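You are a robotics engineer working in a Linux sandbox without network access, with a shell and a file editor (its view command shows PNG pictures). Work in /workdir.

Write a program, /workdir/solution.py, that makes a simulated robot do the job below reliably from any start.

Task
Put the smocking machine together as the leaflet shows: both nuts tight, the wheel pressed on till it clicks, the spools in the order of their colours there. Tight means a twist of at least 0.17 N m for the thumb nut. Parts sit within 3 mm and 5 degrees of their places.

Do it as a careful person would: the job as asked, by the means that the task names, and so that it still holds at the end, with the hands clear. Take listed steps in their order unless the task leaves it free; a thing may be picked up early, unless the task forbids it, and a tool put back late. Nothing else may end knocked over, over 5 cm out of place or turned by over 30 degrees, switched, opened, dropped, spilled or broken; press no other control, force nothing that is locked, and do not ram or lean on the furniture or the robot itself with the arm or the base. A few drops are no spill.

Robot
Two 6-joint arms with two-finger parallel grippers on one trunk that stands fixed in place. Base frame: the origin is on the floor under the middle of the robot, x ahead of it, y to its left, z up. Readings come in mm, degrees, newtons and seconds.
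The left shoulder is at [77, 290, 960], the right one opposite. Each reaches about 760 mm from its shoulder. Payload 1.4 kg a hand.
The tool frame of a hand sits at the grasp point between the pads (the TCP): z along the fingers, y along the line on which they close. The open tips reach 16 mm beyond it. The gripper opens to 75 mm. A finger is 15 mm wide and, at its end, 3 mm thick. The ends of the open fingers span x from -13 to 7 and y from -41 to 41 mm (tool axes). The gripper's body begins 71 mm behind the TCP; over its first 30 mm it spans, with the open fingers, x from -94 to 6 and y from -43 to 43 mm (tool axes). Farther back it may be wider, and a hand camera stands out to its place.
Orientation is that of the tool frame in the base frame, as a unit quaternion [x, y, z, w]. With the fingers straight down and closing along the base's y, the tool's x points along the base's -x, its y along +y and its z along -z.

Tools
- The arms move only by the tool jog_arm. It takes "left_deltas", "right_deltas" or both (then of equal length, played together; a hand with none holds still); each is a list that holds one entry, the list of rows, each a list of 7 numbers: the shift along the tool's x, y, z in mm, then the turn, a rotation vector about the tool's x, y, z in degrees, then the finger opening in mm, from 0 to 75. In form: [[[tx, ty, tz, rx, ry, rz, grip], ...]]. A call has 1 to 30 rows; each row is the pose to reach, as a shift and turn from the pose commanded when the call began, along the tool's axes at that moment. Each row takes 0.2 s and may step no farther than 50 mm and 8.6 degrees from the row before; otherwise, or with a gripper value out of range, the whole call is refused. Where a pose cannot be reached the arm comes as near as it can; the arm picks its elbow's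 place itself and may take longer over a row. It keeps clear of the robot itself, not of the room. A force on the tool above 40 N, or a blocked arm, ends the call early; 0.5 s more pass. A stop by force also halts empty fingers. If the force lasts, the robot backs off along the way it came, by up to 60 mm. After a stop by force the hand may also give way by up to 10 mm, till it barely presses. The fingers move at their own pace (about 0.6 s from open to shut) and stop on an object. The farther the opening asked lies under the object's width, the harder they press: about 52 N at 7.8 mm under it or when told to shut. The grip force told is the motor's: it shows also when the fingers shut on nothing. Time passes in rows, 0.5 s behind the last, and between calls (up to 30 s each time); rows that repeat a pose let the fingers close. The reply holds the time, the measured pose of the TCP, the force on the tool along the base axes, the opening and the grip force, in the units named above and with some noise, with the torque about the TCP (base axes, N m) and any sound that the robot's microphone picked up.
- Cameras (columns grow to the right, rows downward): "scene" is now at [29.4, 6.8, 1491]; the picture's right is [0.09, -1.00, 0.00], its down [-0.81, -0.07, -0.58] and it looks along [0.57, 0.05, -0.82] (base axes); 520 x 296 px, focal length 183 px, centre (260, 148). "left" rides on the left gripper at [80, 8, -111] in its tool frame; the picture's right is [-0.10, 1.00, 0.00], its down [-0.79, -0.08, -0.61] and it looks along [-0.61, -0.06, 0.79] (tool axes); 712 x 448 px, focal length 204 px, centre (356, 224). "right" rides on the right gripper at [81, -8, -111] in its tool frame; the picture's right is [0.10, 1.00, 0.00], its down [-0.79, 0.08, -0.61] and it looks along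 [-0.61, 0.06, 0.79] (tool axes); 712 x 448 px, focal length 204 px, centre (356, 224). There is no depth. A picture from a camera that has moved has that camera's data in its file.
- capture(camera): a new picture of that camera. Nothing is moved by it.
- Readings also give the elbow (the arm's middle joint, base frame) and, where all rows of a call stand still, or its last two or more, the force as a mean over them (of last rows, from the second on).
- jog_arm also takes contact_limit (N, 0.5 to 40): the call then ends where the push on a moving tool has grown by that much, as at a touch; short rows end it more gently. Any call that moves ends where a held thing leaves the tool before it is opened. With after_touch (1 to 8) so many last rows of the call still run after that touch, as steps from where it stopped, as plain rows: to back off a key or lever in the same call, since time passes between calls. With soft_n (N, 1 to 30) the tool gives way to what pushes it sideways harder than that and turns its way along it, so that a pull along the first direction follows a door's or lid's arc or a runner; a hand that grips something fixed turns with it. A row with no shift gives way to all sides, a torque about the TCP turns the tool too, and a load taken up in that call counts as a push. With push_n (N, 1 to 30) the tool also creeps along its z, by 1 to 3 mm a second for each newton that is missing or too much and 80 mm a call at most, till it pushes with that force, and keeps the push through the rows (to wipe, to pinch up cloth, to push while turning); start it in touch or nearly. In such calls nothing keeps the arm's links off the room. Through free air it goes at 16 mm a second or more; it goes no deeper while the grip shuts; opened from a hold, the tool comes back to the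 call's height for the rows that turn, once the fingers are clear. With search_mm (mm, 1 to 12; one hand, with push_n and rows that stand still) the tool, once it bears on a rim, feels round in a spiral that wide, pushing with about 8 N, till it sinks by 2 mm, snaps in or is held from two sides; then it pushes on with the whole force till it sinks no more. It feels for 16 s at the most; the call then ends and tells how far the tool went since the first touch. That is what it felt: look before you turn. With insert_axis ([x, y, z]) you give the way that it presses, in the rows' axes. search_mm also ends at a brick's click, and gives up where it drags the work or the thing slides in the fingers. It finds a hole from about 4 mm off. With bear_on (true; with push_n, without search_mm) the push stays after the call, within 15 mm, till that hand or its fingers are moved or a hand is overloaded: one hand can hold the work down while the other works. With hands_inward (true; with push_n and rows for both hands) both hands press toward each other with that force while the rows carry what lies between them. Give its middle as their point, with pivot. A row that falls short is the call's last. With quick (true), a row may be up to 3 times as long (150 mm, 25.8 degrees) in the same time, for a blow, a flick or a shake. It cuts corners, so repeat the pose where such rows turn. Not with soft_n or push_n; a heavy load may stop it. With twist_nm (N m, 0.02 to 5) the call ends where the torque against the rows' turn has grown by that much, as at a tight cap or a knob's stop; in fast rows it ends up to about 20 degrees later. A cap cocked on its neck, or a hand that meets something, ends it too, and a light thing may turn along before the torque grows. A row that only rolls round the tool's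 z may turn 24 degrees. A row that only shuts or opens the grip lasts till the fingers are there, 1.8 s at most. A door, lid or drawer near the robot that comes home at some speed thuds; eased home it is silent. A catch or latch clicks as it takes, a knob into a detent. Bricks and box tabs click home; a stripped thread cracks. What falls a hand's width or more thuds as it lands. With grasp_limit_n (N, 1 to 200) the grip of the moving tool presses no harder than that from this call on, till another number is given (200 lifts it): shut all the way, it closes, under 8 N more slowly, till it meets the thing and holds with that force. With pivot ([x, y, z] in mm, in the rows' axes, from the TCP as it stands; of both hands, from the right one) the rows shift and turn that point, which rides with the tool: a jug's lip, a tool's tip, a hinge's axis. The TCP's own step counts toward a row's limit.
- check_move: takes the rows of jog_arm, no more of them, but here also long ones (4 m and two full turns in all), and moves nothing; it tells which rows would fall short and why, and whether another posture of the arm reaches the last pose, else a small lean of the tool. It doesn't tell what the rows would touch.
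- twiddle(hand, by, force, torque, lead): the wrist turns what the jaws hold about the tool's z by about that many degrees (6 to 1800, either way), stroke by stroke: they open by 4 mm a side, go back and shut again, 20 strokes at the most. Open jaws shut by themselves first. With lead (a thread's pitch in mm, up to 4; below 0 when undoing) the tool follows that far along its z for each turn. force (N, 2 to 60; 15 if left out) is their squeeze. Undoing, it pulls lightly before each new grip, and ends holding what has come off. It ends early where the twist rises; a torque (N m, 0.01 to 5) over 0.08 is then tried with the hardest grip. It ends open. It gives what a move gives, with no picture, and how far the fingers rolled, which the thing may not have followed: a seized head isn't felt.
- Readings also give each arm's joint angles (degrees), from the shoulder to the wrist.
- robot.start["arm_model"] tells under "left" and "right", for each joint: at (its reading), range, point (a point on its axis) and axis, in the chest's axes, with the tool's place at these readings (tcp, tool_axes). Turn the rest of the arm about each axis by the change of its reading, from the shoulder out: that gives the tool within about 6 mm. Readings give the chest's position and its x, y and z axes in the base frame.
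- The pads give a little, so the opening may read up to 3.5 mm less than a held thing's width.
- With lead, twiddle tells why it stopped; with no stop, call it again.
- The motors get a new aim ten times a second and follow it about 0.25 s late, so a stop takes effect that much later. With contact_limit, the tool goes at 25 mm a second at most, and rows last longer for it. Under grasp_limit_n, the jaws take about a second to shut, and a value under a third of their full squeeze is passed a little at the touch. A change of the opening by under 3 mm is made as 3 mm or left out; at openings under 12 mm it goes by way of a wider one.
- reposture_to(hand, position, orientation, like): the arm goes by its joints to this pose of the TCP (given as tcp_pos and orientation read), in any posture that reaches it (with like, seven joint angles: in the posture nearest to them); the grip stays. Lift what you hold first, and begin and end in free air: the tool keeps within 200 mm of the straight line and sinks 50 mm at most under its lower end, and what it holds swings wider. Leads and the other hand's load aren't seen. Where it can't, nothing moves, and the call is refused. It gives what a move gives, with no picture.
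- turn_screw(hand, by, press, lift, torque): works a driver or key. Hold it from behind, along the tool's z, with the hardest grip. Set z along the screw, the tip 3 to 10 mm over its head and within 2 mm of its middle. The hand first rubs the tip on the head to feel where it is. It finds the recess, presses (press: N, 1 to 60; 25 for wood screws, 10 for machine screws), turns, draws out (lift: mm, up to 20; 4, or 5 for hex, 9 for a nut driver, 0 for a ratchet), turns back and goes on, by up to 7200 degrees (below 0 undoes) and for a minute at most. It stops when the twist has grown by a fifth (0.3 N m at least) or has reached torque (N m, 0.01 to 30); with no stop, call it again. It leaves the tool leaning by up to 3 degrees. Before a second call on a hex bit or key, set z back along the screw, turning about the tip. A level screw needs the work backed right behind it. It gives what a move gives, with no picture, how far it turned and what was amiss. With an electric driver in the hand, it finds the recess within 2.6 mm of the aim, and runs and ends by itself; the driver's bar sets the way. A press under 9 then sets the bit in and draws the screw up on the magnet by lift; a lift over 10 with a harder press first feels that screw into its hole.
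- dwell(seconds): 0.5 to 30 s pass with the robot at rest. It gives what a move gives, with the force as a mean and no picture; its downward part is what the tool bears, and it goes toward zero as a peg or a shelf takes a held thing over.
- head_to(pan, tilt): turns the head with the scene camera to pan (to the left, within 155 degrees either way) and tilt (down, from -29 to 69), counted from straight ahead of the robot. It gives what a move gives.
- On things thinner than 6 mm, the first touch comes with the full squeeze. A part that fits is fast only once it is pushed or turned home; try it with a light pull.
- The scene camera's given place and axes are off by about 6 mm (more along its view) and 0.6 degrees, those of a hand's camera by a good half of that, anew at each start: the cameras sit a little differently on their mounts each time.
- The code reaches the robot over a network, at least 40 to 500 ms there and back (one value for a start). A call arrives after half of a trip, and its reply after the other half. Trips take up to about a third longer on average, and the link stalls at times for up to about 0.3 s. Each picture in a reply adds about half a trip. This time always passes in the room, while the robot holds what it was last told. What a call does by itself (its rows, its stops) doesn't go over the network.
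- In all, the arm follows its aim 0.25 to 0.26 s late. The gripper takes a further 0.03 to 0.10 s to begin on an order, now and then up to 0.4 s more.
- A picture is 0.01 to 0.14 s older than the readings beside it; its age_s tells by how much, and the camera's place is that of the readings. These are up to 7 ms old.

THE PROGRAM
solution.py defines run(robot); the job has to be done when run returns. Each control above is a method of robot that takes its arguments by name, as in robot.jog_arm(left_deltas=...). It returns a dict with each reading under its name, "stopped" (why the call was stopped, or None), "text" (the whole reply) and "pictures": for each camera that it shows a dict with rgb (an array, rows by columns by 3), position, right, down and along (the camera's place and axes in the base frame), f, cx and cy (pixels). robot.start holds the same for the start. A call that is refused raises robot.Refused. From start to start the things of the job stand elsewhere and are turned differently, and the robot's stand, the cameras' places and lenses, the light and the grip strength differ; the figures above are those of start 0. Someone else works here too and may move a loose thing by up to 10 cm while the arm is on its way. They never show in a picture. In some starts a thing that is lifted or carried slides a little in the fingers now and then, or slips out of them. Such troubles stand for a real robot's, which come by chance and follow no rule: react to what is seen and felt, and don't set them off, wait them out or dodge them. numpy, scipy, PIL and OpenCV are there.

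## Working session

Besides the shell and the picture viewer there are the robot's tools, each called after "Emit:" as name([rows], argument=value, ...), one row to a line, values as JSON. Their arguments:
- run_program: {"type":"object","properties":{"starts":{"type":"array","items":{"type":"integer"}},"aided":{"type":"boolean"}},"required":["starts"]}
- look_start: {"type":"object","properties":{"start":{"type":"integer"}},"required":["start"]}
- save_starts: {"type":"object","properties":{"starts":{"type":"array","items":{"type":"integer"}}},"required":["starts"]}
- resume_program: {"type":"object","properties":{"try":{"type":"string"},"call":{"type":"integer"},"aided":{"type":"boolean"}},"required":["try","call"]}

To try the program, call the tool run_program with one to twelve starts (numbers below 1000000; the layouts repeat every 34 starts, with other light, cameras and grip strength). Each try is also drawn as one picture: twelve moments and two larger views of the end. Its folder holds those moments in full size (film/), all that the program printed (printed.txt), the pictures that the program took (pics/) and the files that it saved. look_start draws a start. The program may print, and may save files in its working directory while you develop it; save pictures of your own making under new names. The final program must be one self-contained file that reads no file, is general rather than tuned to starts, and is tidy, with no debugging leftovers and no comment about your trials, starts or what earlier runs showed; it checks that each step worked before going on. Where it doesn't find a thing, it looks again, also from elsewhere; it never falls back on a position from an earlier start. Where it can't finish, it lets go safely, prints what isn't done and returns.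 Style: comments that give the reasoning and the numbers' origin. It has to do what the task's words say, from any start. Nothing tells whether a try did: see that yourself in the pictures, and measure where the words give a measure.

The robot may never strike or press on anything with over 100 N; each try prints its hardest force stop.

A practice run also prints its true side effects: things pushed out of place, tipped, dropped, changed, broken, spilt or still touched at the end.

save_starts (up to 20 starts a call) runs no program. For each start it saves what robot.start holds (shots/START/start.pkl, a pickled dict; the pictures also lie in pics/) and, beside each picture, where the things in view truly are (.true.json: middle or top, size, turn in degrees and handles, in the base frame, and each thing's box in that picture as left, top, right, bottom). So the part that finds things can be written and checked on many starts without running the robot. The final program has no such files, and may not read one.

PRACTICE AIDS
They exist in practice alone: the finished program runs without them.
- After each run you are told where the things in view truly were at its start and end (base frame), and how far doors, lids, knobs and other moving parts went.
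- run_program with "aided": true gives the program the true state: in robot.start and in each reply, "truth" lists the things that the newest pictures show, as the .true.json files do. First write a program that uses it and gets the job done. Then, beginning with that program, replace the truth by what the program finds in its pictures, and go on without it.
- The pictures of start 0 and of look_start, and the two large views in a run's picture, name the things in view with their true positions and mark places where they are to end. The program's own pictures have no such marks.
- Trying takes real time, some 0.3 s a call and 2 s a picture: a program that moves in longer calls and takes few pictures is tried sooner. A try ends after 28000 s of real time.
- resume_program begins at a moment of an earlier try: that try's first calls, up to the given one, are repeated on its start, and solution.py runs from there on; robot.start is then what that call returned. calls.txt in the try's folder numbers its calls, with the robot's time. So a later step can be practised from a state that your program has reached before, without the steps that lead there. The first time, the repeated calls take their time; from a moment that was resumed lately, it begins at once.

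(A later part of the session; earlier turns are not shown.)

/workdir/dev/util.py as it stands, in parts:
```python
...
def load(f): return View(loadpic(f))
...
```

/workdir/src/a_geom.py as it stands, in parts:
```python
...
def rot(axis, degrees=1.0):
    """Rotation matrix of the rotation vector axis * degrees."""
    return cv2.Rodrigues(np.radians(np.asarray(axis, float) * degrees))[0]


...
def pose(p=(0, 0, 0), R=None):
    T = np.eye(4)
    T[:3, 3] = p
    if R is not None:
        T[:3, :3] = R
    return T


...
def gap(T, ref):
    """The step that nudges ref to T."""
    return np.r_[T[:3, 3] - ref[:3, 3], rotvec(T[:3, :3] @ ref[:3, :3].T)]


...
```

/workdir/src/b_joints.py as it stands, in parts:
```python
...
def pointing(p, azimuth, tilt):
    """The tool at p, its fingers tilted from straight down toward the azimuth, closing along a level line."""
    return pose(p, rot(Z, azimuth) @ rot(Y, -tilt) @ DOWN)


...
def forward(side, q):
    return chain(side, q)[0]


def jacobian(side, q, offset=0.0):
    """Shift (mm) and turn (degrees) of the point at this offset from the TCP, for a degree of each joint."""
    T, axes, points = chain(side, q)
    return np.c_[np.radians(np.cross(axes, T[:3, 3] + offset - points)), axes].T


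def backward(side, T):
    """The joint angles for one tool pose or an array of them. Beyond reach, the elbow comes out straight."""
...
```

```bash
cd /workdir; sed -n 39,250p runs/027_start103/trace.txt | cut -c1-170
```

```text
===== cheek [ 49.86 215.18 751.16] left 3.0 to [ 25. -85. 753.] call 53
look left 0.87 2030 [-0.61  0.71  0.89 -0.03  0.14  0.05]
sight cheek 0.66 302 [ 1.15 -1.75  0.   -0.65 -0.19 -2.5 ] #56 T(-0.8 1.1 -0.4)
look left 0.87 2176 [-0.45 -0.08  0.55 -0.02  0.14 -0.13]
sight cheek 0.67 315 [ 0.19  0.76  0.01 -0.01  0.09  1.81] #58 T(-1.0 0.3 -0.4)
  at part [-0.25 -0.45  0.58  0.21  0.03  0.06]
  width 11.4 12.0 [-0.91 -0.05  0.44]
look left 0.87 1953 [-0.6   0.78  0.4   0.02  0.16 -0.01]
  held 0.72 215 [-0.36 -0.01  0.19  0.08 -0.36  0.1 ] [-0.36  0.51  0.18  0.3  -0.36  0.15] #62 T(-0.4 0.0 0.4)
look left 0.87 2040 [-0.51  0.31  0.68  0.01  0.13 -0.01]
  hold 0 0.74 279 [ 0.45  0.1  -0.11 -0.14  0.47 -0.02] 11.4 [ 0.3  0.5 -5.1] #64 T(-0.1 0.2 0.2)
look left 0.83 2348 [ 1.18  1.03 -1.67  0.28 -0.07 -0.13]
base 0.87 1291 0.79 1077 [0.02 0.15 0.09] [0.02 0.15 0.09]
  hold 0 0.74 278 [-0.18  0.02 -0.14 -0.13 -0.31 -0.05] 11.4 [-0.3  0.5  0.6] #66 T(-0.1 0.6 0.0)
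look left 0.82 2435 [-0.88 -0.31 -0.02 -0.07  0.08 -0.21]
  hold 0 0.73 276 [ 0.64  0.07 -0.52 -0.07  0.17 -0.05] 11.2 [-5.6  6.5  1. ] #68 T(0.9 0.4 0.3)
  over [-1.4   2.61  1.58] [0.41 0.49 0.15]
  over [-0.96  0.41  2.32] [0.07 0.08 0.07]
  over [ 1.02 -2.09  2.95] [-0.2  -0.16  0.06]
look left 0.82 2365 [ 0.97  0.61  0.12 -0.09  0.07  0.08]
  hold 0 0.74 221 [ 0.16 -0.02  0.23 -0.05  0.45 -0.01] 11.2 [ 1.4 -1.3 -2.9] #73 T(0.1 -0.2 0.5)
  rim 12 [0. 0. 0.] 2.3 [ 1.4 -1.3 -2.9]
look left 0.82 2370 [-0.47 -0.12  0.01  0.08 -0.08 -0.16]
  hold 0 0.71 206 [-0.05  0.    0.08 -0.03  0.12  0.01] 11.2 [-1.5  1.5  4.8] #75 T(-0.4 0.2 0.6)
  seat 0.1 [-1.5  1.5  4.8]
look left 0.79 2560 [ 0.55  0.56  0.22 -0.    0.06  0.03]
sits cheek 0.65 472 [ 0.64 -1.87  0.53 -0.7  -0.68 -2.31] [ 25. -85. 753.]
DONE right cheek 79 191.6
===== cheek [ 49.87 285.02 750.97] left 0.1 to [ 25.  85. 753.] call 79
look left 0.87 2123 [ 0.18 -0.1  -0.63 -0.06 -0.   -0.12]
sight cheek 0.66 249 [-0.72  0.16 -0.   -0.2   0.18 -0.49] #81 T(0.8 -0.4 -0.2)
look left 0.88 2115 [-0.32 -0.08 -0.42 -0.01  0.1  -0.05]
sight cheek 0.66 251 [-0.12  0.07 -0.01  0.16  0.11  0.39] #83 T(0.9 -0.3 -0.2)
  at part [ 1.19 -0.08  0.8   0.26 -0.21  0.21]
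  at part [-1.2   0.07 -0.86  0.28  0.17  0.21]
  at part [ 2.13 -0.02  1.31  0.26 -0.38  0.23]
  width 11.2 12.0 [-0.65  0.36 -0.11]
look left 0.90 1842 [-0.31  0.02 -0.13 -0.02  0.03  0.15]
  held 0.64 176 [ 1.13  0.01  0.07 -0.06 -0.16  0.03] [ 1.13  0.62  0.07  0.18 -0.16  0.41] #89 T(-0.1 -0.8 0.7)
look left 0.91 1942 [-0.36  0.12  0.06 -0.01  0.07  0.02]
  hold 0 0.71 244 [-0.01 -0.08 -0.62  0.06 -0.32 -0.11] 11.2 [ 5.  -0.4 -4.3] #91 T(0.2 -0.7 -0.8)
look left 0.82 3107 [-0.42  0.05 -0.35  0.07  0.03  0.02]
base 0.89 1615 0.77 1077 [ 0.16 -0.22 -0.05] [ 0.16 -0.22 -0.05]
  hold 0 0.72 247 [ 0.13 -0.05 -0.62  0.02 -0.13 -0.11] 11.2 [ 2.1 -1.9 -1.4] #93 T(0.7 -0.3 -1.1)
look left 0.82 3169 [-0.36 -0.05 -0.03 -0.01 -0.02  0.  ]
  hold 0 0.72 248 [ 0.02 -0.01 -0.31  0.04 -0.17 -0.04] 11.2 [-1.9  0.3  1.1] #95 T(1.0 -0.2 -1.0)
  over [-1.32  0.04  1.61] [-0.09  0.18 -0.02]
  over [ 4.7  -0.92  5.41] [-0.49 -0.62  0.19]
  over [-1.55  1.39  2.04] [-0.07  0.22  0.11]
look left 0.81 3190 [-0.01 -0.43 -0.31  0.02 -0.11  0.01]
  hold 0 0.69 196 [ 0.07 -0.05  0.16 -0.02  0.1  -0.07] 11.2 [ 2.1 -1.7 -2.8] #100 T(0.5 -0.5 -1.0)
  rim 12 [0. 0. 0.] 4.7 [ 2.1 -1.7 -2.8]
look left 0.81 3261 [ 0.16  0.54 -0.31  0.06 -0.01  0.05]
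  hold 0 0.68 193 [ 0.01 -0.03  0.14  0.03  0.09 -0.05] 11.2 [ 1.5 -1.2  3.7] #102 T(0.2 -0.3 -0.7)
  seat 1.4 [ 1.5 -1.2  3.7]
look left 0.81 3263 [-0.15  0.66  0.35 -0.    0.06  0.05]
sits cheek 0.73 378 [-0.63  0.61 -0.18  0.44  0.08  0.42] [ 25.  85. 753.]
DONE left cheek 106 244.5
===== drive roller [   0.09 -250.03  766.96] right 0.7 to [ 25.   0. 787.] call 106
look right 0.87 1345 [-0.49  1.08  0.3  -0.11 -0.04  0.02]
sight drive roller 0.70 385 [ 0.31 -0.15 -0.11 -0.21  0.   -0.25] #109 T(-0.4 -0.7 0.1)
look right 0.90 1376 [-0.4   1.49 -0.32 -0.03  0.05  0.06]
sight drive roller 0.63 357 [-0.52  0.01 -0.12  0.06 -0.    0.06] #111 T(0.1 -0.7 0.3)
  at part [ 1.04 -0.32  0.47  0.05  0.06 -0.21]
  at part [-1.34 -0.35 -0.72  0.01  0.4  -0.17]
  at part [-0.27 -0.24  0.22  0.02  0.3  -0.17]
  width 24.7 25.3 [-5.3  -0.73 -0.55]
look right 0.88 1191 [-0.43  0.04  0.16 -0.04  0.09 -0.12]
  held 0.69 394 [ 0.04 -0.01  0.48 -0.57  0.01  0.38] [ 0.82 -0.02  0.48 -0.57  0.25  0.11] #117 T(0.3 -0.7 -0.3)
look right 0.89 1258 [ 0.18  0.05  0.12  0.   -0.04 -0.02]
  hold 0 0.76 440 [-0.06  0.03 -0.53 -0.01 -0.13 -0.03] 24.7 [ 0.4  0.7 -7.6] #119 T(-0.4 -0.6 -1.0)
look right 0.77 1530 [ 0.03  1.21 -0.14 -0.24  0.21  0.21]
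base 0.92 551 0.72 606 [-0.01  0.19  0.06] [-0.01  0.19  0.06]
  hold 0 0.79 453 [-0.02 -0.04 -0.09  0.    0.32  0.01] 24.7 [-7.1 -5.2 -4. ] #121 T(0.5 -0.8 -1.1)
look right 0.76 1575 [ 0.6   0.03 -0.18 -0.24  0.23  0.13]
  hold 0 0.75 432 [ 0.08 -0.03 -0.2   0.01 -0.09  0.04] 24.7 [-3.7 -2.2 -3.4] #123 T(0.1 -0.8 -1.3)
  over [-1.53 -0.9   2.14] [-0.3   0.4   0.22]
  over [ 0.16 -1.34  1.83] [-0.09  0.09  0.14]
  over [0.56 0.54 5.73] [ 0.06 -0.15  0.33]
look right 0.66 1413 [ 0.4  -1.09 -0.33 -0.22  0.17 -0.21]
  hold 0 0.75 382 [ 0.61 -0.01 -0.27  0.03 -0.28  0.1 ] 24.7 [ 5.9  4.6 -3.7] #128 T(-0.0 1.0 -1.6)
  rim 35 [0. 0. 0.] 28.6 [ 5.9  4.6 -3.7]
look right 0.75 1709 [ 0.18 -1.16  0.02 -0.21  0.29 -0.07]
  hold 0 0.79 386 [ 0.21  0.02 -0.01  0.    0.06  0.01] 24.7 [-8.  -7.1 -4.3] #130 T(-0.6 0.7 -0.8)
  seat 15.8 [-8.  -7.1 -4.3]
look right 0.73 1721 [-0.91  0.03  0.19 -0.2   0.25 -0.05]
  hold 0 0.81 358 [-0.07  0.05  0.02 -0.01  0.26 -0.03] 24.7 [-8.5 -6.  -3.5] #132 T(0.4 0.3 -1.5)
  seat 3.4 [-8.5 -6.  -3.5]
look right 0.73 1762 [-0.55  0.    0.09 -0.19  0.08  0.02]
  hold 0 0.80 348 [-0.35  0.05  0.16  0.    0.44  0.01] 24.7 [6.  3.4 3.9] #134 T(0.3 -0.0 -0.9)
  seat 0.7 [6.  3.4 3.9]
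look right 0.75 2153 [-0.19 -1.2   0.28 -0.13  0.27 -0.13]
sits drive roller 0.78 482 [-0.4  -0.95  0.64 -0.87 -0.    0.1 ] [ 25.   0. 787.]
DONE drive roller 138 309.1
===== bearing block [-25.43 275.13 756.4 ] left 10.8 to [-160.   -30.   756.1] call 138
look left 0.82 2119 [ 0.08 -0.11 -0.65  0.01 -0.15  0.04]
sight bearing block 0.68 190 [ 0.01 -0.07  0.    0.09 -0.06 -0.21] #141 T(0.4 -0.1 -0.4)
look left 0.81 2074 [ 0.24 -0.13 -0.11 -0.03 -0.11  0.03]
sight bearing block 0.62 179 [-0.11  0.15  0.02  0.1   0.    0.36] #143 T(0.5 -0.2 -0.4)
  at part [ 1.81 -1.21  0.8   0.11 -0.08 -0.41]
  at part [-0.89  0.21 -1.19  0.14  0.38 -0.25]
  at part [ 2.83 -0.47  1.34  0.1  -0.23 -0.32]
  width 18.2 19.0 [ 2.65 -0.2  -0.65]
look left 0.80 1951 [ 0.03 -0.34 -0.05 -0.03 -0.07  0.01]
  held 0.61 152 [ 0.26 -0.02 -0.01 -0.02  0.04  0.05] [ 0.59 -1.48 -0.   -0.02  0.04 -0.25] #149 T(0.9 -0.7 -0.4)
look left 0.81 2026 [ 0.1   0.43  0.46  0.   -0.01 -0.01]
  hold 0 0.54 135 [-0.1  -0.04  0.11 -0.   -0.28 -0.03] 18.2 [-1.4  0.9 -3.6] #151 T(-0.1 -0.5 0.3)
look left 0.84 2137 [ 0.65  0.18  0.15 -0.05 -0.17 -0.06]
  hold 0 0.67 165 [-0.13  0.    0.18 -0.   -0.12 -0.01] 18.2 [0.  1.4 3.1] #154 T(-0.5 -0.3 0.1)
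look left 0.85 2139 [ 0.57 -0.25  0.03 -0.09 -0.15 -0.04]
sight bearing block 0.70 201 [ 0.31 -0.12  0.01 -0.01  0.    0.61] #159 T(-0.3 -0.7 -0.1)
===== bearing block [-159.71  -30.27  756.11] right 1.8 to [ 25. -85. 800.] call 159
look right 0.87 1940 [-0.56 -1.62  1.57 -0.08  0.24 -0.14]
sight bearing block 0.66 204 [ 0.15 -0.03  0.   -0.1   0.04 -1.08] #162 T(-0.4 -0.7 -0.1)
look right 0.87 1931 [ 0.51 -0.66  0.78 -0.08  0.17 -0.16]
sight bearing block 0.63 186 [-0.07 -0.07  0.01  0.04  0.06  0.49] #164 T(-0.4 -0.6 -0.1)
  at part [ 0.09 -0.14 -1.99 -0.26 -0.03 -0.03]
  at part [-0.44  0.23 -0.44 -0.14 -0.15  0.07]
  width 18.2 19.0 [ 3.28  4.01 -0.63]
look right 0.86 1782 [-0.29 -0.35  0.77 -0.12  0.18  0.1 ]
  held 0.61 160 [-0.17  0.07 -0.    0.01  0.02 -0.  ] [-0.17 -1.92  0.01 -0.32  0.02  0.1 ] #169 T(-0.2 -0.7 -0.1)
look right 0.87 1895 [ 0.04 -0.64  0.54 -0.12  0.14 -0.05]
  hold 0 0.69 181 [-0.15  0.03  0.13 -0.02 -0.37 -0.  ] 18.2 [ 0.1  0.4 -2.5] #171 T(-0.4 0.2 0.6)
look right 0.74 3500 [ 1.19 -0.38  0.9  -0.04  0.05 -0.17]
base 0.88 1939 0.67 875 [0.8  0.21 0.06] [0.8  0.21 0.06]
  hold 0 0.72 188 [-0.13 -0.01  0.    0.   -0.44 -0.02] 18.2 [-6.5 -4.  -0.9] #173 T(-1.3 -0.7 0.3)
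look right 0.71 3368 [-0.43  0.47  0.12 -0.08  0.4   0.1 ]
  hold 0 0.71 186 [ 0.    0.01  0.16  0.   -0.15 -0.03] 18.2 [-9.6 -4.  -0.4] #175 T(-1.1 -0.0 0.1)
  over [-0.3   0.33  3.26] [-0.04 -0.08  0.1 ]
look right 0.71 3431 [ 0.23 -0.59  0.42 -0.12  0.29 -0.02]
  hold 0 0.67 173 [-0.05  0.03  0.1   0.    0.12 -0.02] 18.2 [-7.1 -4.2 -1.7] #178 T(-1.0 0.1 0.3)
  rim 27 [0. 0. 0.] 24.7 [-7.1 -4.2 -1.7]
look right 0.67 3310 [-0.33  0.55  0.12 -0.13  0.35  0.05]
  hold 0 0.65 135 [ 0.11  0.09  0.06 -0.03 -0.05  0.04] 18.2 [ 4.3  2.2 -1.4] #180 T(-1.4 0.0 0.9)
  seat 10.1 [ 4.3  2.2 -1.4]
look right 0.66 3291 [-0.12  0.29 -0.15 -0.1   0.24  0.02]
  hold 0 0.63 90 [-0.04  0.18  0.17  0.04 -0.65  0.  ] 18.2 [7.9 3.9 2.2] #182 T(-1.3 -0.1 1.0)
  seat -1.0 [7.9 3.9 2.2]
look right 0.68 3537 [-0.54  0.23  0.28 -0.13  0.36  0.12]
sits bearing block 0.63 199 [-0.55  0.06 -0.6   0.61  0.78 -0.6 ] [ 25.89 -84.76 800.  ]
DONE right bearing block 186 417.2
===== bearing block [-129.81  469.9   746.98] left 2.0 to [ 25.71  85.24 800.  ] call 186
look left 0.80 918 [ 0.19 -0.35 -0.76 -0.02 -0.05  0.06]
sight bearing block 0.72 200 [ 0.12 -0.05 -0.02  0.08 -0.03 -0.29] #189 T(-0.3 0.1 0.0)
look left 0.83 768 [ 0.33  0.07 -0.14  0.1  -0.1  -0.08]
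sight bearing block 0.70 198 [ 0.21  0.01 -0.02  0.02 -0.12  0.46] #191 T(-0.5 0.1 0.1)
  at part [-1.42 -1.09 -1.97 -0.15  0.34 -0.34]
  at part [ 0.77  1.29  0.45  0.16 -0.19 -0.2 ]
  at part [-1.91 -1.3  -1.2  -0.05  0.16 -0.35]
  width 18.2 19.0 [-1.   -0.28  1.82]
look left 0.86 745 [ 0.35 -0.18 -0.    0.02 -0.1  -0.03]
  held 0.57 132 [ 1.76  1.25  0.01 -0.29  0.4   0.02] [ 2.27  0.56  0.01 -0.3   0.39 -0.4 ] #197 T(-0.8 -0.4 1.1)
look left 0.85 740 [ 0.42 -0.39 -0.16  0.05 -0.04 -0.11]
  hold 0 0.59 135 [-0.15  0.    0.26  0.    0.17 -0.02] 18.2 [ 1.5  0.4 -4.6] #199 T(-0.4 -0.4 0.5)
look left 0.73 3409 [ 0.8   0.48 -0.26 -0.03  0.13  0.2 ]
base 0.88 1685 0.75 1074 [-0.68 -0.41 -0.12] [ 0.12 -0.2  -0.06]
  hold 0 0.75 167 [-0.17 -0.03  0.17 -0.   -0.31 -0.02] 18.2 [-0.3 -0.2  2.1] #202 T(-2.0 -0.5 0.7)
look left 0.77 3571 [-0.22 -0.32 -0.03  0.01  0.08 -0.05]
  hold 0 0.73 161 [-0.09 -0.03  0.17 -0.    0.04 -0.02] 18.2 [-2.9  1.9  1.9] #204 T(-1.2 -0.4 1.3)
  over [ 0.35 -0.59  2.85] [-0.22 -0.1  -0.06]
look left 0.76 3627 [ 0.12  0.25  0.05 -0.    0.06 -0.03]
  hold 0 0.71 156 [-0.06 -0.01  0.11 -0.01  0.04 -0.01] 18.2 [-1.8  2.   2.6] #207 T(-1.0 0.2 0.9)
  rim 27 [0. 0. 0.] 26.1 [-1.8  2.   2.6]
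look left 0.76 3586 [0.23 0.07 0.04 0.08 0.02 0.04]
  hold 0 0.73 160 [-0.15  0.03  0.19 -0.   -0.08 -0.01] 18.2 [ 3.9 -1.4 -2.5] #209 T(-1.0 -0.2 0.8)
  over [ 1.23 -0.74  2.64] [ 0.01 -0.25 -0.12]
  over [-2.37  0.95  1.81] [ 0.22  0.19 -0.13]
  over [-0.14 -0.66  3.67] [ 0.04 -0.2  -0.26]
look left 0.76 3617 [-0.26  0.26  0.39  0.06  0.08  0.03]
  hold 0 0.70 155 [ 0.03 -0.03 -0.   -0.    0.12 -0.02] 18.2 [-8.4  4.7  2.8] #214 T(-1.3 0.1 1.1)
  rim 27 [0. 0. 0.] 25.9 [-8.4  4.7  2.8]
look left 0.77 3596 [ 0.17 -0.43  0.15 -0.02 -0.05  0.  ]
  hold 0 0.69 151 [-0.06 -0.02 -0.02 -0.01 -0.31 -0.01] 18.2 [ 1.1 -1.  -2.4] #216 T(-1.1 0.1 1.0)
  over [ 0.11 -2.44  2.41] [ 0.09 -0.41 -0.58]
  over [ 1.32 -2.    1.9 ] [ 0.14 -0.31 -0.47]
  over [ 0.51 -1.4   0.67] [ 0.24 -0.1  -0.45]
look left 0.77 3619 [ 0.09  0.04  0.09 -0.02  0.02  0.01]
  hold 0 0.73 151 [-0.05  0.    0.07 -0.01  0.   -0.01] 18.2 [-2.8  1.   3.3] #221 T(-1.3 0.1 1.2)
  rim 27 [-1.2  0.   0. ] 25.8 [-2.8  1.   3.3]
look left 0.76 3587 [-0.41 -0.89 -0.05  0.03  0.08 -0.12]
  hold 0 0.74 160 [-0.04  0.01  0.08 -0.01 -0.05 -0.  ] 18.2 [-8.9  4.2 -0.5] #223 T(-1.1 -0.1 1.2)
  over [1.7  0.8  2.17] [-0.4  -0.17  0.02]
  over [0.04 1.05 1.67] [-0.23  0.16 -0.05]
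  over [ 0.76 -0.08  3.5 ] [-0.35 -0.09 -0.13]
look left 0.76 3765 [ 0.11  0.25  0.06 -0.03  0.09  0.03]
  hold 0 0.69 138 [ 0.03 -0.01 -0.   -0.01  0.09  0.  ] 18.2 [ 3.6 -1.5 -0.1] #228 T(-1.9 -0.2 1.2)
  rim 27 [1.2 0.  0. ] 21.8 [ 3.6 -1.5 -0.1]
look left 0.74 3704 [ 0.14 -0.3   0.03  0.14 -0.06 -0.04]
  hold 1 0.55 77 [-0.41  0.02  0.51 -0.   -7.29 -0.  ] 18.2 [-2.   1.3 -0.7] #230 T(-2.4 0.0 2.1)
  seat 6.0 [-2.   1.3 -0.7]
look left 0.71 3566 [-0.28 -0.03 -0.46  0.05  0.06 -0.05]
  hold 2 0.61 110 [ 5.81 -0.05 -2.65 -0.04 -2.79  0.02] 18.2 [ 6.8 -3.3  9. ] #232 T(4.5 -0.1 -0.1)
  seat 4.1 [ 6.8 -3.3  9. ]
look left 0.68 3415 [-0.44  0.11 -0.05  0.    0.24  0.03]
  hold 6 0.57 112 [  1.01  -0.07  -6.7   -0.04 -12.09   0.05] 18.2 [-11.2   5.8   2.4] #234 T(5.8 -0.1 -7.1)
  seat 9.2 [-11.2   5.8   2.4]
look left 0.38 1853 [ 1.03 -2.48 -6.61  0.21 -1.33  0.57]
  hold 5 0.53 113 [-1.84  0.1   3.06 -0.   13.89  0.01] 18.2 [-5.5  3.4 12.7] #236 T(13.2 -3.6 -13.1)
  seat 16.1 [-5.5  3.4 12.7]
TROUBLE left bearing block the bearing block jams 237 530.6
look left 0.65 2069 [-21.55  -9.3    1.91   0.19   0.13   3.65]
  hold 6 0.62 143 [-3.76  0.02  3.98 -0.    5.12  0.  ] 18.2 [-2.2  0.7  2.5] #241 T(22.2 3.4 -1.2)
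look left 0.62 2186 [-0.8  -1.59  0.67  0.1   0.02 -0.14]
sight bearing block 0.65 175 [-0.12 -1.66  0.05  0.04  0.1   0.63] #246 T(21.5 2.5 -0.1)
look left 0.45 1714 [ 4.2  -1.46 -2.42  0.23 -0.35 -0.15]
look right 0.48 1348 [-0.16 -0.15 -0.79 -0.07  0.02  0.03]
sits cheek 0.00 0 [0. 0. 0. 0. 0. 0.] [ 25.03 -85.22 753.  ]
sits cheek 0.00 0 [0. 0. 0. 0. 0. 0.] [ 25.2   84.78 753.  ]
sits drive roller 0.00 0 [0. 0. 0. 0. 0. 0.] [ 25.12  -0.22 787.  ]
sits bearing block 0.00 0 [0. 0. 0. 0. 0. 0.] [ 25.03 -85.22 800.  ]
===== bearing block [-47.46 226.49 756.15] left 2.2 to [ 25.2   84.78 800.  ] call 251
look left 0.61 2167 [-0.46 -0.19  0.04  0.14  0.02  0.09]
```

```bash
cd /workdir; cat v.py; cd runs/027_start103; python ../../v.py /workdir/pics/a.png 1 dbg_0221.jpg dbg_0228.jpg dbg_0230.jpg dbg_0232.jpg dbg_0234.jpg dbg_0236.jpg dbg_0241.jpg dbg_0246.jpg c=4; sed -n 226,242p calls.txt | cut -c1-200; ls pics | head -5; ls pics | wc -l
```

```text
import sys,cv2,numpy as np
# v.py out scale file[:x0,y0,x1,y1] ...   (hand pictures are shown upright)
out=sys.argv[1]; sc=float(sys.argv[2]); ims=[]
cols=None
for a in sys.argv[3:]:
    if a.startswith('c='): cols=int(a[2:]); continue
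    f,*c=a.split(':')
    im=cv2.imread(f)
    if im.shape[1]==712: im=im[::-1,::-1]
    if c:
        x0,y0,x1,y1=map(int,c[0].split(',')); im=im[y0:y1,x0:x1]
    ims.append(cv2.resize(im,None,fx=sc,fy=sc,interpolation=cv2.INTER_CUBIC))
cols=cols or (1 if len(ims)==1 else 2)
H=max(i.shape[0] for i in ims);W=max(i.shape[1] for i in ims)
R=-(-len(ims)//cols); M=np.zeros((R*H,cols*W,3),np.uint8)
for k,i in enumerate(ims): M[k//cols*H:k//cols*H+i.shape[0],k%cols*W:k%cols*W+i.shape[1]]=i
cv2.imwrite(out,M)
226 498.6 s jog_arm
227 503.2 s jog_arm
228 503.5 s capture
229 506.5 s jog_arm
230 506.8 s capture
231 509.3 s jog_arm
232 509.5 s capture
233 516.2 s jog_arm
234 516.5 s capture
235 523.4 s jog_arm
236 523.7 s capture
237 530.6 s jog_arm
238 531.8 s jog_arm
239 534.6 s jog_arm
240 544.0 s jog_arm
241 544.3 s capture
242 549.1 s jog_arm
000_left.json
000_left.png
000_right.json
000_right.png
000_scene.json
674
```

View /workdir/pics/a.png

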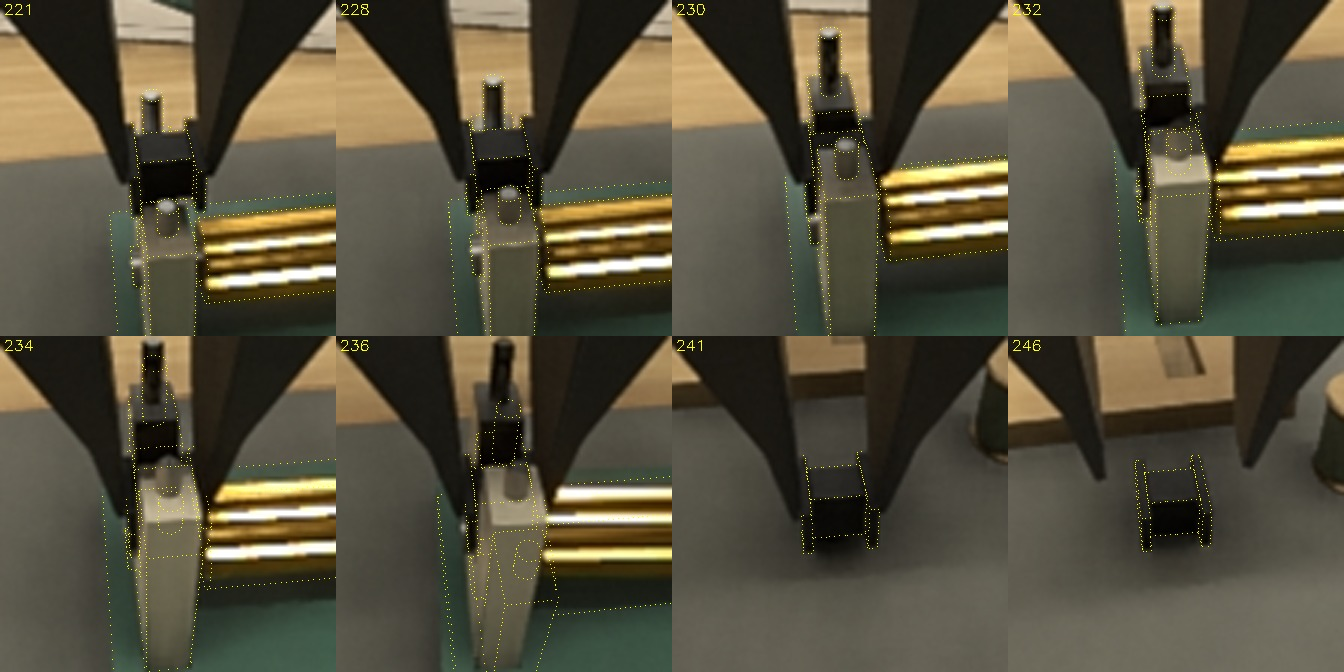

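```bash
cd /workdir/dev; cat > s1.py <<'EOF'
import sys,pickle; sys.path.insert(0,'../src')
from b_joints import *
np.set_printoptions(precision=2,suppress=True,linewidth=200)
def motors(r,name):
    side=1 if name=='left' else -1
    q=np.delete(np.array(r[name+'_joint angles'],float),2)
    told=pose(r[name+'_tcp_pos'],Rotation.from_quat(r[name+'_orientation']).as_matrix())
    J=jacobian(side,q); W=np.diag([100.]*3+[204.]*3)
    return q+np.linalg.solve(J.T@W@J+np.eye(6)/0.04**2,J.T@W@gap(told,forward(side,q)))
def calls(folder,name):
    log=pickle.load(open(folder+'/log.pkl','rb'))[0]; side=1 if name=='left' else -1
    aim=None; m=None; out=[]
    first=next(r for n,nm,k,r in log if name+'_joint angles' in r)
    for n,nm,k,r in log:
        if nm!='jog_arm' or 'refused' in r: continue
        rows=k.get(name+'_deltas')
        m2=motors(r,name)
        if rows is not None:
            if aim is None:
                # the first call parks the arm
                aim_T=None
                if not out: aims=[backward(side,pointing((330,400*side,950),0,0))]
            else:
                T=forward(side,aim); aims=[backward(side,T@pose(x[:3],rot(x[3:6]))) for x in rows[0]]
            out.append(dict(n=n,a0=aim,aims=np.array(aims),m0=m,m1=m2,k=k,r=r))
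            aim=m2 if r.get('stopped') else aims[-1]
        m=m2
    return out
if __name__=='__main__':
    C=calls('../runs/'+sys.argv[1],sys.argv[2]); a,b=int(sys.argv[3]),int(sys.argv[4])
    for c in C:
        if a<=c['n']<=b: print(c['n'],len(c['aims']),'lead0',c['a0']-c['m0'],'dcmd',c['aims'][-1]-c['a0'],'moved',c['m1']-c['m0'],'lead1',c['aims'][-1]-c['m1'])
EOF
python s1.py 027_start103 left 82 99; echo; python s1.py 027_start103 left 144 147;  python s1.py 027_start103 left 192 195
```

```text
82 5 lead0 [ 0.01  0.45 -1.59  0.66 -0.81 -0.16] dcmd [-0.24  0.41  0.41 -1.25 -0.29 -0.68] moved [-0.27  0.6  -0.2  -0.72 -0.32 -0.73] lead1 [ 0.04  0.26 -0.99  0.13 -0.78 -0.11]
84 17 lead0 [ 0.04  0.26 -0.99  0.13 -0.78 -0.11] dcmd [ 0.42  3.16  5.22 -7.9   1.23  1.56] moved [ 0.37  3.47  4.69 -7.69  0.66  0.63] lead1 [ 0.09 -0.05 -0.45 -0.08 -0.2   0.83]
85 5 lead0 [ 0.09 -0.05 -0.45 -0.08 -0.2   0.83] dcmd [-0.01  0.25  0.28 -0.43 -0.21 -0.32] moved [-0.02  0.18  0.3  -0.59 -0.07 -0.01] lead1 [ 0.11  0.02 -0.47  0.08 -0.35  0.52]
86 4 lead0 [ 0.11  0.02 -0.47  0.08 -0.35  0.52] dcmd [-0.01 -0.35 -0.    0.52  0.    0.01] moved [-0.02 -0.1   0.38 -0.03  0.   -0.  ] lead1 [ 0.13 -0.24 -0.86  0.63 -0.35  0.54]
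87 4 lead0 [ 0.13 -0.24 -0.86  0.63 -0.35  0.54] dcmd [-0.01 -0.02 -0.44 -0.05  0.   -0.  ] moved [-0.02  0.02 -0.56  0.04  0.01  0.02] lead1 [ 0.14 -0.27 -0.74  0.54 -0.35  0.52]
88 3 lead0 [ 0.14 -0.27 -0.74  0.54 -0.35  0.52] dcmd [ 0.  0.  0. -0.  0.  0.] moved [-0.01 -0.   -0.   -0.   -0.07 -0.  ] lead1 [ 0.15 -0.27 -0.74  0.54 -0.28  0.52]
90 9 lead0 [ 0.15 -0.27 -0.74  0.54 -0.28  0.52] dcmd [-0.03 -1.66 -1.99  3.36  0.03 -0.02] moved [ 0.02 -1.36 -1.8   2.68  0.01 -0.03] lead1 [ 0.1  -0.57 -0.93  1.22 -0.26  0.53]
92 17 lead0 [ 0.1  -0.57 -0.93  1.22 -0.26  0.53] dcmd [ 24.5    7.87 -15.17   8.59   4.35  24.17] moved [ 24.48   6.97 -14.06   9.05   4.08  23.64] lead1 [ 0.13  0.33 -2.04  0.76  0.01  1.06]
94 6 lead0 [ 0.13  0.33 -2.04  0.76  0.01  1.06] dcmd [-0.19  0.72  0.76 -1.4  -1.13 -0.05] moved [-0.17  0.88  0.21 -1.08 -0.61 -0.  ] lead1 [ 0.1   0.17 -1.49  0.45 -0.51  1.01]
96 4 lead0 [ 0.1   0.17 -1.49  0.45 -0.51  1.01] dcmd [-0.26 -0.03 -0.34  0.72  0.33 -0.63] moved [-0.09 -0.06  0.27 -0.05  0.09 -0.02] lead1 [-0.07  0.2  -2.1   1.21 -0.26  0.4 ]
97 4 lead0 [-0.07  0.2  -2.1   1.21 -0.26  0.4 ] dcmd [-0.   -0.05 -0.38 -0.07 -0.01  0.02] moved [-0.16  0.05 -0.87  0.05  0.01  0.03] lead1 [ 0.09  0.1  -1.61  1.09 -0.28  0.39]
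98 5 lead0 [ 0.09  0.1  -1.61  1.09 -0.28  0.39] dcmd [ 0.29 -0.36  0.48  0.01  0.    0.01] moved [ 0.24 -0.29  1.13 -0.07 -0.01 -0.01] lead1 [ 0.13  0.03 -2.25  1.18 -0.27  0.41]
99 19 lead0 [ 0.13  0.03 -2.25  1.18 -0.27  0.41] dcmd [-0.13  0.98  0.29 -0.68 -0.13  0.04] moved [-0.04  0.93  0.4  -1.22 -0.08 -0.01] lead1 [ 0.05  0.08 -2.36  1.72 -0.32  0.46]

144 7 lead0 [ 0.43 -0.02 -0.72  0.39 -0.87  0.11] dcmd [ 0.03  1.48  0.66 -2.11  1.19  1.44] moved [ 0.16  1.45  0.62 -1.97  0.37  0.22] lead1 [ 0.3   0.01 -0.68  0.24 -0.05  1.33]
145 5 lead0 [ 0.3   0.01 -0.68  0.24 -0.05  1.33] dcmd [ 0.06  0.49 -0.66  0.32 -0.44 -0.75] moved [ 0.18  0.63 -0.71 -0.03 -0.09 -0.09] lead1 [ 0.18 -0.13 -0.64  0.58 -0.4   0.67]
146 4 lead0 [ 0.18 -0.13 -0.64  0.58 -0.4   0.67] dcmd [-0.27 -0.36  0.52 -0.04  0.01  0.02] moved [-0.31  0.02  0.38 -0.01  0.01 -0.02] lead1 [ 0.22 -0.5  -0.49  0.55 -0.39  0.71]
147 4 lead0 [ 0.22 -0.5  -0.49  0.55 -0.39  0.71] dcmd [ 0.28 -0.38 -0.49 -0.01  0.01 -0.02] moved [ 0.22 -0.2  -0.47  0.01 -0.03  0.02] lead1 [ 0.27 -0.69 -0.51  0.53 -0.35  0.66]
192 5 lead0 [ 0.37 -0.44  0.43 -0.36 -0.41  0.25] dcmd [-0.31  1.15  0.46 -1.64  0.02  1.6 ] moved [-0.28  1.22  0.49 -1.82 -0.01  0.31] lead1 [ 0.34 -0.51  0.4  -0.18 -0.37  1.55]
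193 4 lead0 [ 0.34 -0.51  0.4  -0.18 -0.37  1.55] dcmd [ 0.33  0.44  0.1  -0.63  0.   -0.84] moved [ 0.28  0.54  0.19 -0.62 -0.01 -0.09] lead1 [ 0.39 -0.61  0.31 -0.19 -0.36  0.8 ]
194 5 lead0 [ 0.39 -0.61  0.31 -0.19 -0.36  0.8 ] dcmd [-0.29 -0.74 -0.44  0.46  0.01  0.01] moved [-0.29 -0.42 -0.25 -0.06 -0.06 -0.02] lead1 [ 0.4  -0.93  0.12  0.32 -0.29  0.82]
195 4 lead0 [ 0.4  -0.93  0.12  0.32 -0.29  0.82] dcmd [ 0.3   0.36  0.54 -0.08 -0.01 -0.01] moved [ 0.29  0.07  0.55 -0.12  0.08  0.01] lead1 [ 0.4  -0.64  0.11  0.37 -0.38  0.8 ]
```

```bash
cd /workdir/dev; cat > s2.py <<'EOF'
from s1 import *
K=np.array([5.0, 5.0, 5.4, 0.68, 0.18, 0.175])
def flead(c,name):
    side=1 if name=='left' else -1; r=c['r']
    F=np.array(r.get(name+'_mean force',r[name+'_force']),float); M=np.array(r[name+'_moment'],float)
    return -jacobian(side,c['m1']).T@np.r_[np.degrees(F)/1000,M]/K
if __name__=='__main__':
  name=sys.argv[2]
  C=calls('../runs/'+sys.argv[1],name); a,b=int(sys.argv[3]),int(sys.argv[4])
  for c in C:
    if a<=c['n']<=b and c['a0'] is not None: 
        l=c['aims'][-1]-c['m1']; f=flead(c,name); side=1 if name=='left' else -1
        print(c['n'],len(c['aims']),'q3 %.0f'%c['m1'][2],'dcmd',c['aims'][-1]-c['a0'],'flead',f,'l-f',l-f, gap(forward(side,c['m1']+l),forward(side,c['m1']+f)))
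EOF
python s2.py 027_start103 left 76 104
```

```text
76 2 q3 65 dcmd [-0.   -0.26 -0.06 -0.33  0.96 -0.02] flead [ 0.22 -0.3  -0.6  -3.58 -2.65  2.22] l-f [-0.36  0.64 -1.65  5.07  2.67 -1.81] [-0.93 19.37 -2.42  5.79  0.88  0.36]
77 3 q3 65 dcmd [ 0.  0.  0.  0. -0.  0.] flead [ 0.06 -0.02 -0.14 -0.97 -0.77  0.62] l-f [-0.21  0.37 -2.13  2.44  0.8  -0.21] [ 3.15  2.98  5.75  1.11 -0.08  0.43]
78 18 q3 60 dcmd [-0.2  -3.58 -5.72  9.18 -0.04 -0.02] flead [-0.05 -0.33 -0.23 -0.65  1.18 -0.16] l-f [-0.19  0.63 -2.85  3.37 -1.2   0.63] [-1.69 -0.75  4.59 -0.25  1.52  0.07]
80 19 q3 74 dcmd [-46.09 -10.3   14.71  15.45 -28.98 -38.94] flead [-0.05  0.14  0.13  0.4   0.33 -0.73] l-f [ 0.06  0.31 -1.72  0.27 -1.14  0.57] [ 7.   -4.59  4.82 -1.27 -1.12  0.34]
82 5 q3 73 dcmd [-0.24  0.41  0.41 -1.25 -0.29 -0.68] flead [ 0.03 -0.17 -0.46 -3.05 -0.39 -0.04] l-f [ 0.01  0.43 -0.53  3.18 -0.38 -0.07] [-11.64  -0.58  -0.98  -0.22   3.1   -0.15]
84 17 q3 78 dcmd [ 0.42  3.16  5.22 -7.9   1.23  1.56] flead [-0.02  0.02 -0.17 -1.49  0.38  0.28] l-f [ 0.11 -0.07 -0.28  1.4  -0.58  0.55] [-4.29 -2.74  1.67 -0.6   1.06  0.34]
85 5 q3 78 dcmd [-0.01  0.25  0.28 -0.43 -0.21 -0.32] flead [ 0.01  0.22  0.05 -0.54 -0.39  0.15] l-f [ 0.09 -0.2  -0.53  0.62  0.04  0.37] [ 0.93 -0.93  3.65 -0.02 -0.12  0.27]
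86 4 q3 79 dcmd [-0.01 -0.35 -0.    0.52  0.    0.01] flead [-0.03  0.11  0.24  1.37  0.25 -0.14] l-f [ 0.16 -0.35 -1.1  -0.74 -0.6   0.68] [10.31 -3.98  6.5  -0.79 -2.19  0.44]
87 4 q3 78 dcmd [-0.01 -0.02 -0.44 -0.05  0.   -0.  ] flead [-0.   -0.05 -0.07 -0.32  0.1   0.24] l-f [ 0.14 -0.22 -0.67  0.86 -0.45  0.28] [ 0.66 -2.63  4.36 -0.49 -0.02  0.06]
88 3 q3 78 dcmd [ 0.  0.  0. -0.  0.  0.] flead [ 0.03 -0.02 -0.04 -0.18 -0.44 -0.01] l-f [ 0.12 -0.25 -0.7   0.72  0.16  0.53] [ 1.59 -0.93  4.73  0.06 -0.26  0.43]
90 9 q3 76 dcmd [-0.03 -1.66 -1.99  3.36  0.03 -0.02] flead [-0.02 -0.22  0.12  1.89  0.49 -0.07] l-f [ 0.13 -0.35 -1.04 -0.67 -0.75  0.6 ] [ 9.22 -4.11  6.52 -0.94 -2.05  0.36]
92 17 q3 62 dcmd [ 24.5    7.87 -15.17   8.59   4.35  24.17] flead [-0.08 -0.07  0.07  0.89  0.87 -0.19] l-f [ 0.2   0.4  -2.11 -0.14 -0.86  1.26] [ 7.2  -9.39  5.58 -1.82 -1.33  0.93]
94 6 q3 62 dcmd [-0.19  0.72  0.76 -1.4  -1.13 -0.05] flead [-0.06  0.03 -0.07 -0.82  0.26  0.44] l-f [ 0.16  0.14 -1.42  1.27 -0.76  0.57] [-0.29 -4.31  5.03 -0.78  0.31  0.3 ]
96 4 q3 63 dcmd [-0.26 -0.03 -0.34  0.72  0.33 -0.63] flead [-0.07 -0.24 -0.31 -1.7   0.79  0.4 ] l-f [ 0.    0.43 -1.79  2.92 -1.06  0.01] [-5.32 -0.76  4.4  -0.22  1.87 -0.14]
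97 4 q3 62 dcmd [-0.   -0.05 -0.38 -0.07 -0.01  0.02] flead [ 0.02 -0.29 -0.29 -1.23 -0.03  0.49] l-f [ 0.07  0.39 -1.33  2.32 -0.26 -0.09] [-4.3   0.74  2.72  0.42  1.35 -0.2 ]
98 5 q3 63 dcmd [ 0.29 -0.36  0.48  0.01  0.    0.01] flead [ 0.1   0.13  0.49  3.66 -1.02 -0.96] l-f [ 0.03 -0.11 -2.74 -2.48  0.75  1.37] [ 22.88 -10.76  11.    -1.97  -5.16   1.39]
99 19 q3 63 dcmd [-0.13  0.98  0.29 -0.68 -0.13  0.04] flead [-0.05 -0.17  0.03  1.    0.25 -0.51] l-f [ 0.09  0.26 -2.39  0.73 -0.57  0.97] [ 6.55 -6.86  7.94 -1.3  -1.04  0.8 ]
101 6 q3 64 dcmd [-0.01  0.48  1.36 -1.86  0.    0.  ] flead [-0.04  0.43  0.31  0.92  0.01 -0.31] l-f [-0.11  0.02 -2.08 -0.03 -0.65  0.7 ] [ 9.42 -6.56  8.24 -1.64 -1.61  0.73]
103 2 q3 64 dcmd [ 0.17 -0.38 -0.21  0.23  0.33  0.04] flead [ 0.02  0.31  0.53  3.24 -0.04 -1.01] l-f [-0.09 -0.12 -2.47 -2.29 -0.34  1.41] [ 20.35 -12.     9.98  -2.75  -4.27   1.45]
104 3 q3 65 dcmd [-0. -0.  0.  0.  0.  0.] flead [ 0.01  0.19  0.5   3.37 -0.06 -1.18] l-f [ 0.03  0.03 -2.89 -2.07 -0.22  1.67] [ 20.95 -13.1   10.56  -2.69  -4.4    1.61]
```

```bash
cd /workdir/dev; cat > s3.py <<'EOF'
from s2 import *
np.set_printoptions(precision=1,suppress=True,linewidth=200)
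name=sys.argv[2]; side=1 if name=='left' else -1
C=calls('../runs/'+sys.argv[1],name); a,b=int(sys.argv[3]),int(sys.argv[4])
for c in C:
    if a<=c['n']<=b and c['a0'] is not None and np.abs(c['aims'][-1]-c['a0']).max()>6:
        l=c['aims'][-1]-c['m1']; T=forward(side,c['m1']); g=gap(forward(side,c['aims'][-1]),T)
        print(c['n'],'q',c['m1'].round().astype(int),'lead',l,'gap',g, 'tool',T[:3,:3].T@g[:3])
EOF
python s3.py 027_start103 left 0 260
```

```text
5 q [ 25  18 106  51  90   0] lead [ 0.2  0.1 -1.1  0.1 -0.4  1.1] gap [ 3.7 -5.2  3.5 -0.8 -0.5  0.9] tool [-5.8 -3.1 -3. ]
14 q [46 30 92 55 93  3] lead [ 0.1  0.5 -2.3  2.1  0.2  0.8] gap [ 1.8 -2.7  6.7  0.3  0.   0.7] tool [-3.5 -0.5 -6.5]
16 q [31 47 61 58 93  4] lead [ 0.1 -0.1 -1.   1.2  0.2  1.1] gap [-0.7 -1.   5.  -0.   0.   1. ] tool [-1.  -1.  -4.9]
18 q [10 47 62 68 92 -3] lead [ 0.1 -0.7 -0.5  1.  -0.7 -0.1] gap [-1.5 -2.8  7.5 -0.7 -0.1 -0.2] tool [ 0.5 -2.8 -7.7]
20 q [-16  36  82  49  93   1] lead [ 0.2 -0.8 -0.1  0.2 -0.1  1.2] gap [ 1.9 -2.1  6.1 -0.2 -0.9  1. ] tool [-2.6 -2.3 -5.7]
22 q [-23  29  95  63  94  -6] lead [ 0.2 -0.7 -0.2  1.  -0.3  0.2] gap [-1.3 -2.9  5.1 -0.3  0.1 -0.1] tool [ 2.7 -2.1 -4.9]
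24 q [ 15  23 103  61  93   2] lead [ 0.1 -0.1 -1.6  0.8 -0.5  0.9] gap [ 4.9 -4.4  5.7 -0.7 -0.7  0.8] tool [-5.  -2.8 -6.5]
26 q [-18  13  97  70  90 -17] lead [-0.1 -0.5 -0.4  0.8 -1.  -0.3] gap [-0.6 -2.7  4.  -1.  -0.4 -0.2] tool [ 0.6 -2.7 -4. ]
45 q [18 37 86 10 83 -6] lead [ 0.1 -0.1 -0.6 -0.5 -0.3  1.2] gap [ 3.5 -3.8  6.7 -1.4 -0.7  0.5] tool [-8.2 -1.8 -1. ]
47 q [-18  13  97  70  90 -18] lead [ 0.1 -0.6 -0.5  1.3 -0.3  0.2] gap [-2.4 -2.8  5.2 -0.4  0.1  0.1] tool [ 2.4 -2.7 -5.2]
55 q [ 14  21 114   8 101  13] lead [ 0.3  0.  -0.9  0.1  0.7  1.3] gap [ 4.7 -2.7  4.9 -0.5 -0.9  1.1] tool [-6.7 -2.9 -1. ]
59 q [ 14  29 118  -4 101  13] lead [ 0.2 -0.4 -0.6  0.   0.3  1.2] gap [ 4.6 -2.7  6.2 -0.8 -1.   0.9] tool [-7.4 -2.8 -2.1]
65 q [ 49  54  63  35 121  44] lead [-0.1  0.9 -2.7  1.   0.9  0.7] gap [ 7.2 -3.2  6.5 -0.6 -1.2  1.1] tool [-9.7 -3.3 -0.4]
78 q [ 49  52  60  39 122  43] lead [-0.2  0.3 -3.1  2.7 -0.   0.5] gap [ 3.3 -0.7 11.1 -0.4 -0.   0.6] tool [-9.8 -0.8 -6.2]
80 q [ 3 42 74 56 93  5] lead [ 0.   0.5 -1.6  0.7 -0.8 -0.2] gap [ 4.4 -2.5  3.4 -0.8 -0.4 -0.3] tool [-4.8 -2.6 -2.9]
84 q [ 3 46 78 48 94  5] lead [ 0.1 -0.1 -0.5 -0.1 -0.2  0.8] gap [ 3.1 -2.1  2.1 -0.4 -0.6  0.7] tool [-3.3 -2.1 -1.8]
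92 q [27 52 62 59 98 29] lead [ 0.1  0.3 -2.   0.8  0.   1.1] gap [ 5.1 -4.6  6.1 -0.6 -0.9  0.9] tool [-5.9 -4.4 -5.4]
105 q [27 51 56 66 97 29] lead [-0.1 -0.1 -2.1  1.6 -0.2  0.5] gap [ 2.3 -1.6  9.8 -0.6 -0.4  0.5] tool [-3.9 -1.1 -9.3]
107 q [-18  13  97  70  90 -17] lead [-0.1 -0.5 -0.1  0.6 -1.1 -0.3] gap [-1.2 -2.8  2.8 -1.1 -0.4 -0.2] tool [ 1.2 -2.7 -2.8]
140 q [  4  36 101  35  96  19] lead [ 0.4 -0.1 -0.4 -0.1 -0.2  1.1] gap [ 2.9 -4.   1.6 -0.3 -0.6  0.7] tool [-2.  -4.5 -1.5]
152 q [29 35 93 45 98 36] lead [ 0.2  0.2 -1.2  1.   0.1  0.8] gap [ 1.9 -2.8  3.7 -0.1 -0.1  0.6] tool [-2.1 -2.9 -3.5]
153 q [ 53  43  91  41 101  54] lead [-0.  -0.1 -1.1  0.4  0.5  0.7] gap [ 4.9 -4.1  4.8 -0.5 -0.9  0.8] tool [-5.6 -4.1 -4. ]
160 q [-18  13  97  70  90 -18] lead [ 0.1 -0.5 -0.3  1.  -0.9 -0.2] gap [-1.6 -3.2  3.8 -0.9 -0.1 -0.3] tool [ 1.6 -3.2 -3.8]
188 q [-30  23 125  19  95   8] lead [ 0.3 -0.2  0.5 -0.6  0.1  1.3] gap [ 1.1 -2.2 -0.4  0.  -0.5  0.9] tool [ 0.6 -2.4  0.2]
200 q [-5 26 93 48 97 17] lead [ 0.1  0.2 -1.   1.2 -0.2  0.7] gap [ 0.3 -1.8  2.5 -0.4  0.3  0.5] tool [-0.3 -1.6 -2.6]
201 q [ 28  46  67  54 100  29] lead [-0.1  0.5 -1.6  0.6 -0.1  0.7] gap [ 4.5 -1.8  3.5 -0.5 -0.5  0.8] tool [-5.2 -1.8 -2.2]
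231 q [27 56 57 60 96 28] lead [ 0.   0.9 -2.2  1.9 -0.6  0.6] gap [-0.4 -2.4  2.  -0.3  0.8  0.5] tool [ 0.1 -2.3 -2.1]
233 q [26 63 46 69 95 27] lead [ 0.   0.9 -2.3  1.   0.1  0.5] gap [ 3.5 -2.2  2.1 -0.1 -0.4  0.4] tool [-3.6 -2.2 -1.9]
235 q [24 72 28 79 91 24] lead [  0.    7.5 -13.8   9.   -0.5   2.1] gap [-6.4 -0.3 -4.2  0.6  2.7  2.1] tool [ 6.5 -0.3  4. ]
237 q [26 59 46 70 96 28] lead [-0.  -0.1 -2.1  1.5  0.   0.7] gap [ 2.6 -1.5  9.6 -0.4 -0.7  0.7] tool [-3.8 -1.2 -9.2]
240 q [ 12  37 103  35  94  13] lead [ 0.1 -0.1 -0.7  0.3 -0.6  0.4] gap [ 3.2 -3.6  3.1 -0.7 -0.4  0.3] tool [-3.4 -3.6 -3. ]
242 q [ 11  36 106  27  94  10] lead [ 0.2 -0.2 -0.6  0.4 -0.2  0.3] gap [ 2.4 -2.3  3.  -0.3 -0.3  0.2] tool [-2.9 -2.1 -2.5]
247 q [31 41 74 52 92  0] lead [-0.   1.4 -3.3  2.3 -0.4 -0.1] gap [ 3.4 -3.3  4.3 -0.1  0.5 -0.1] tool [-5.5 -0.9 -3.1]
249 q [-18  13  97  70  90 -18] lead [-0.  -0.3 -0.7  1.1 -0.8  0. ] gap [-0.9 -2.4  4.7 -0.8 -0.1  0. ] tool [ 0.9 -2.5 -4.6]
253 q [ 12  34 107  27  95  11] lead [-0.1 -0.5 -0.3 -0.1  0.   0.8] gap [ 3.6 -0.9  3.9 -0.3 -0.8  0.9] tool [-4.4 -0.7 -3. ]
255 q [31 42 72 53 92  0] lead [ 0.1  0.5 -1.9  1.5 -0.6 -0.2] gap [ 0.7 -3.2  4.6 -0.4  0.4 -0.4] tool [-3.2 -2.2 -4. ]
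257 q [-18  13  97  70  90 -18] lead [ 0.  -0.7 -0.1  0.8 -0.7 -0.1] gap [-2.1 -3.1  4.1 -0.7 -0.2 -0.2] tool [ 2.1 -3.1 -4.1]
```

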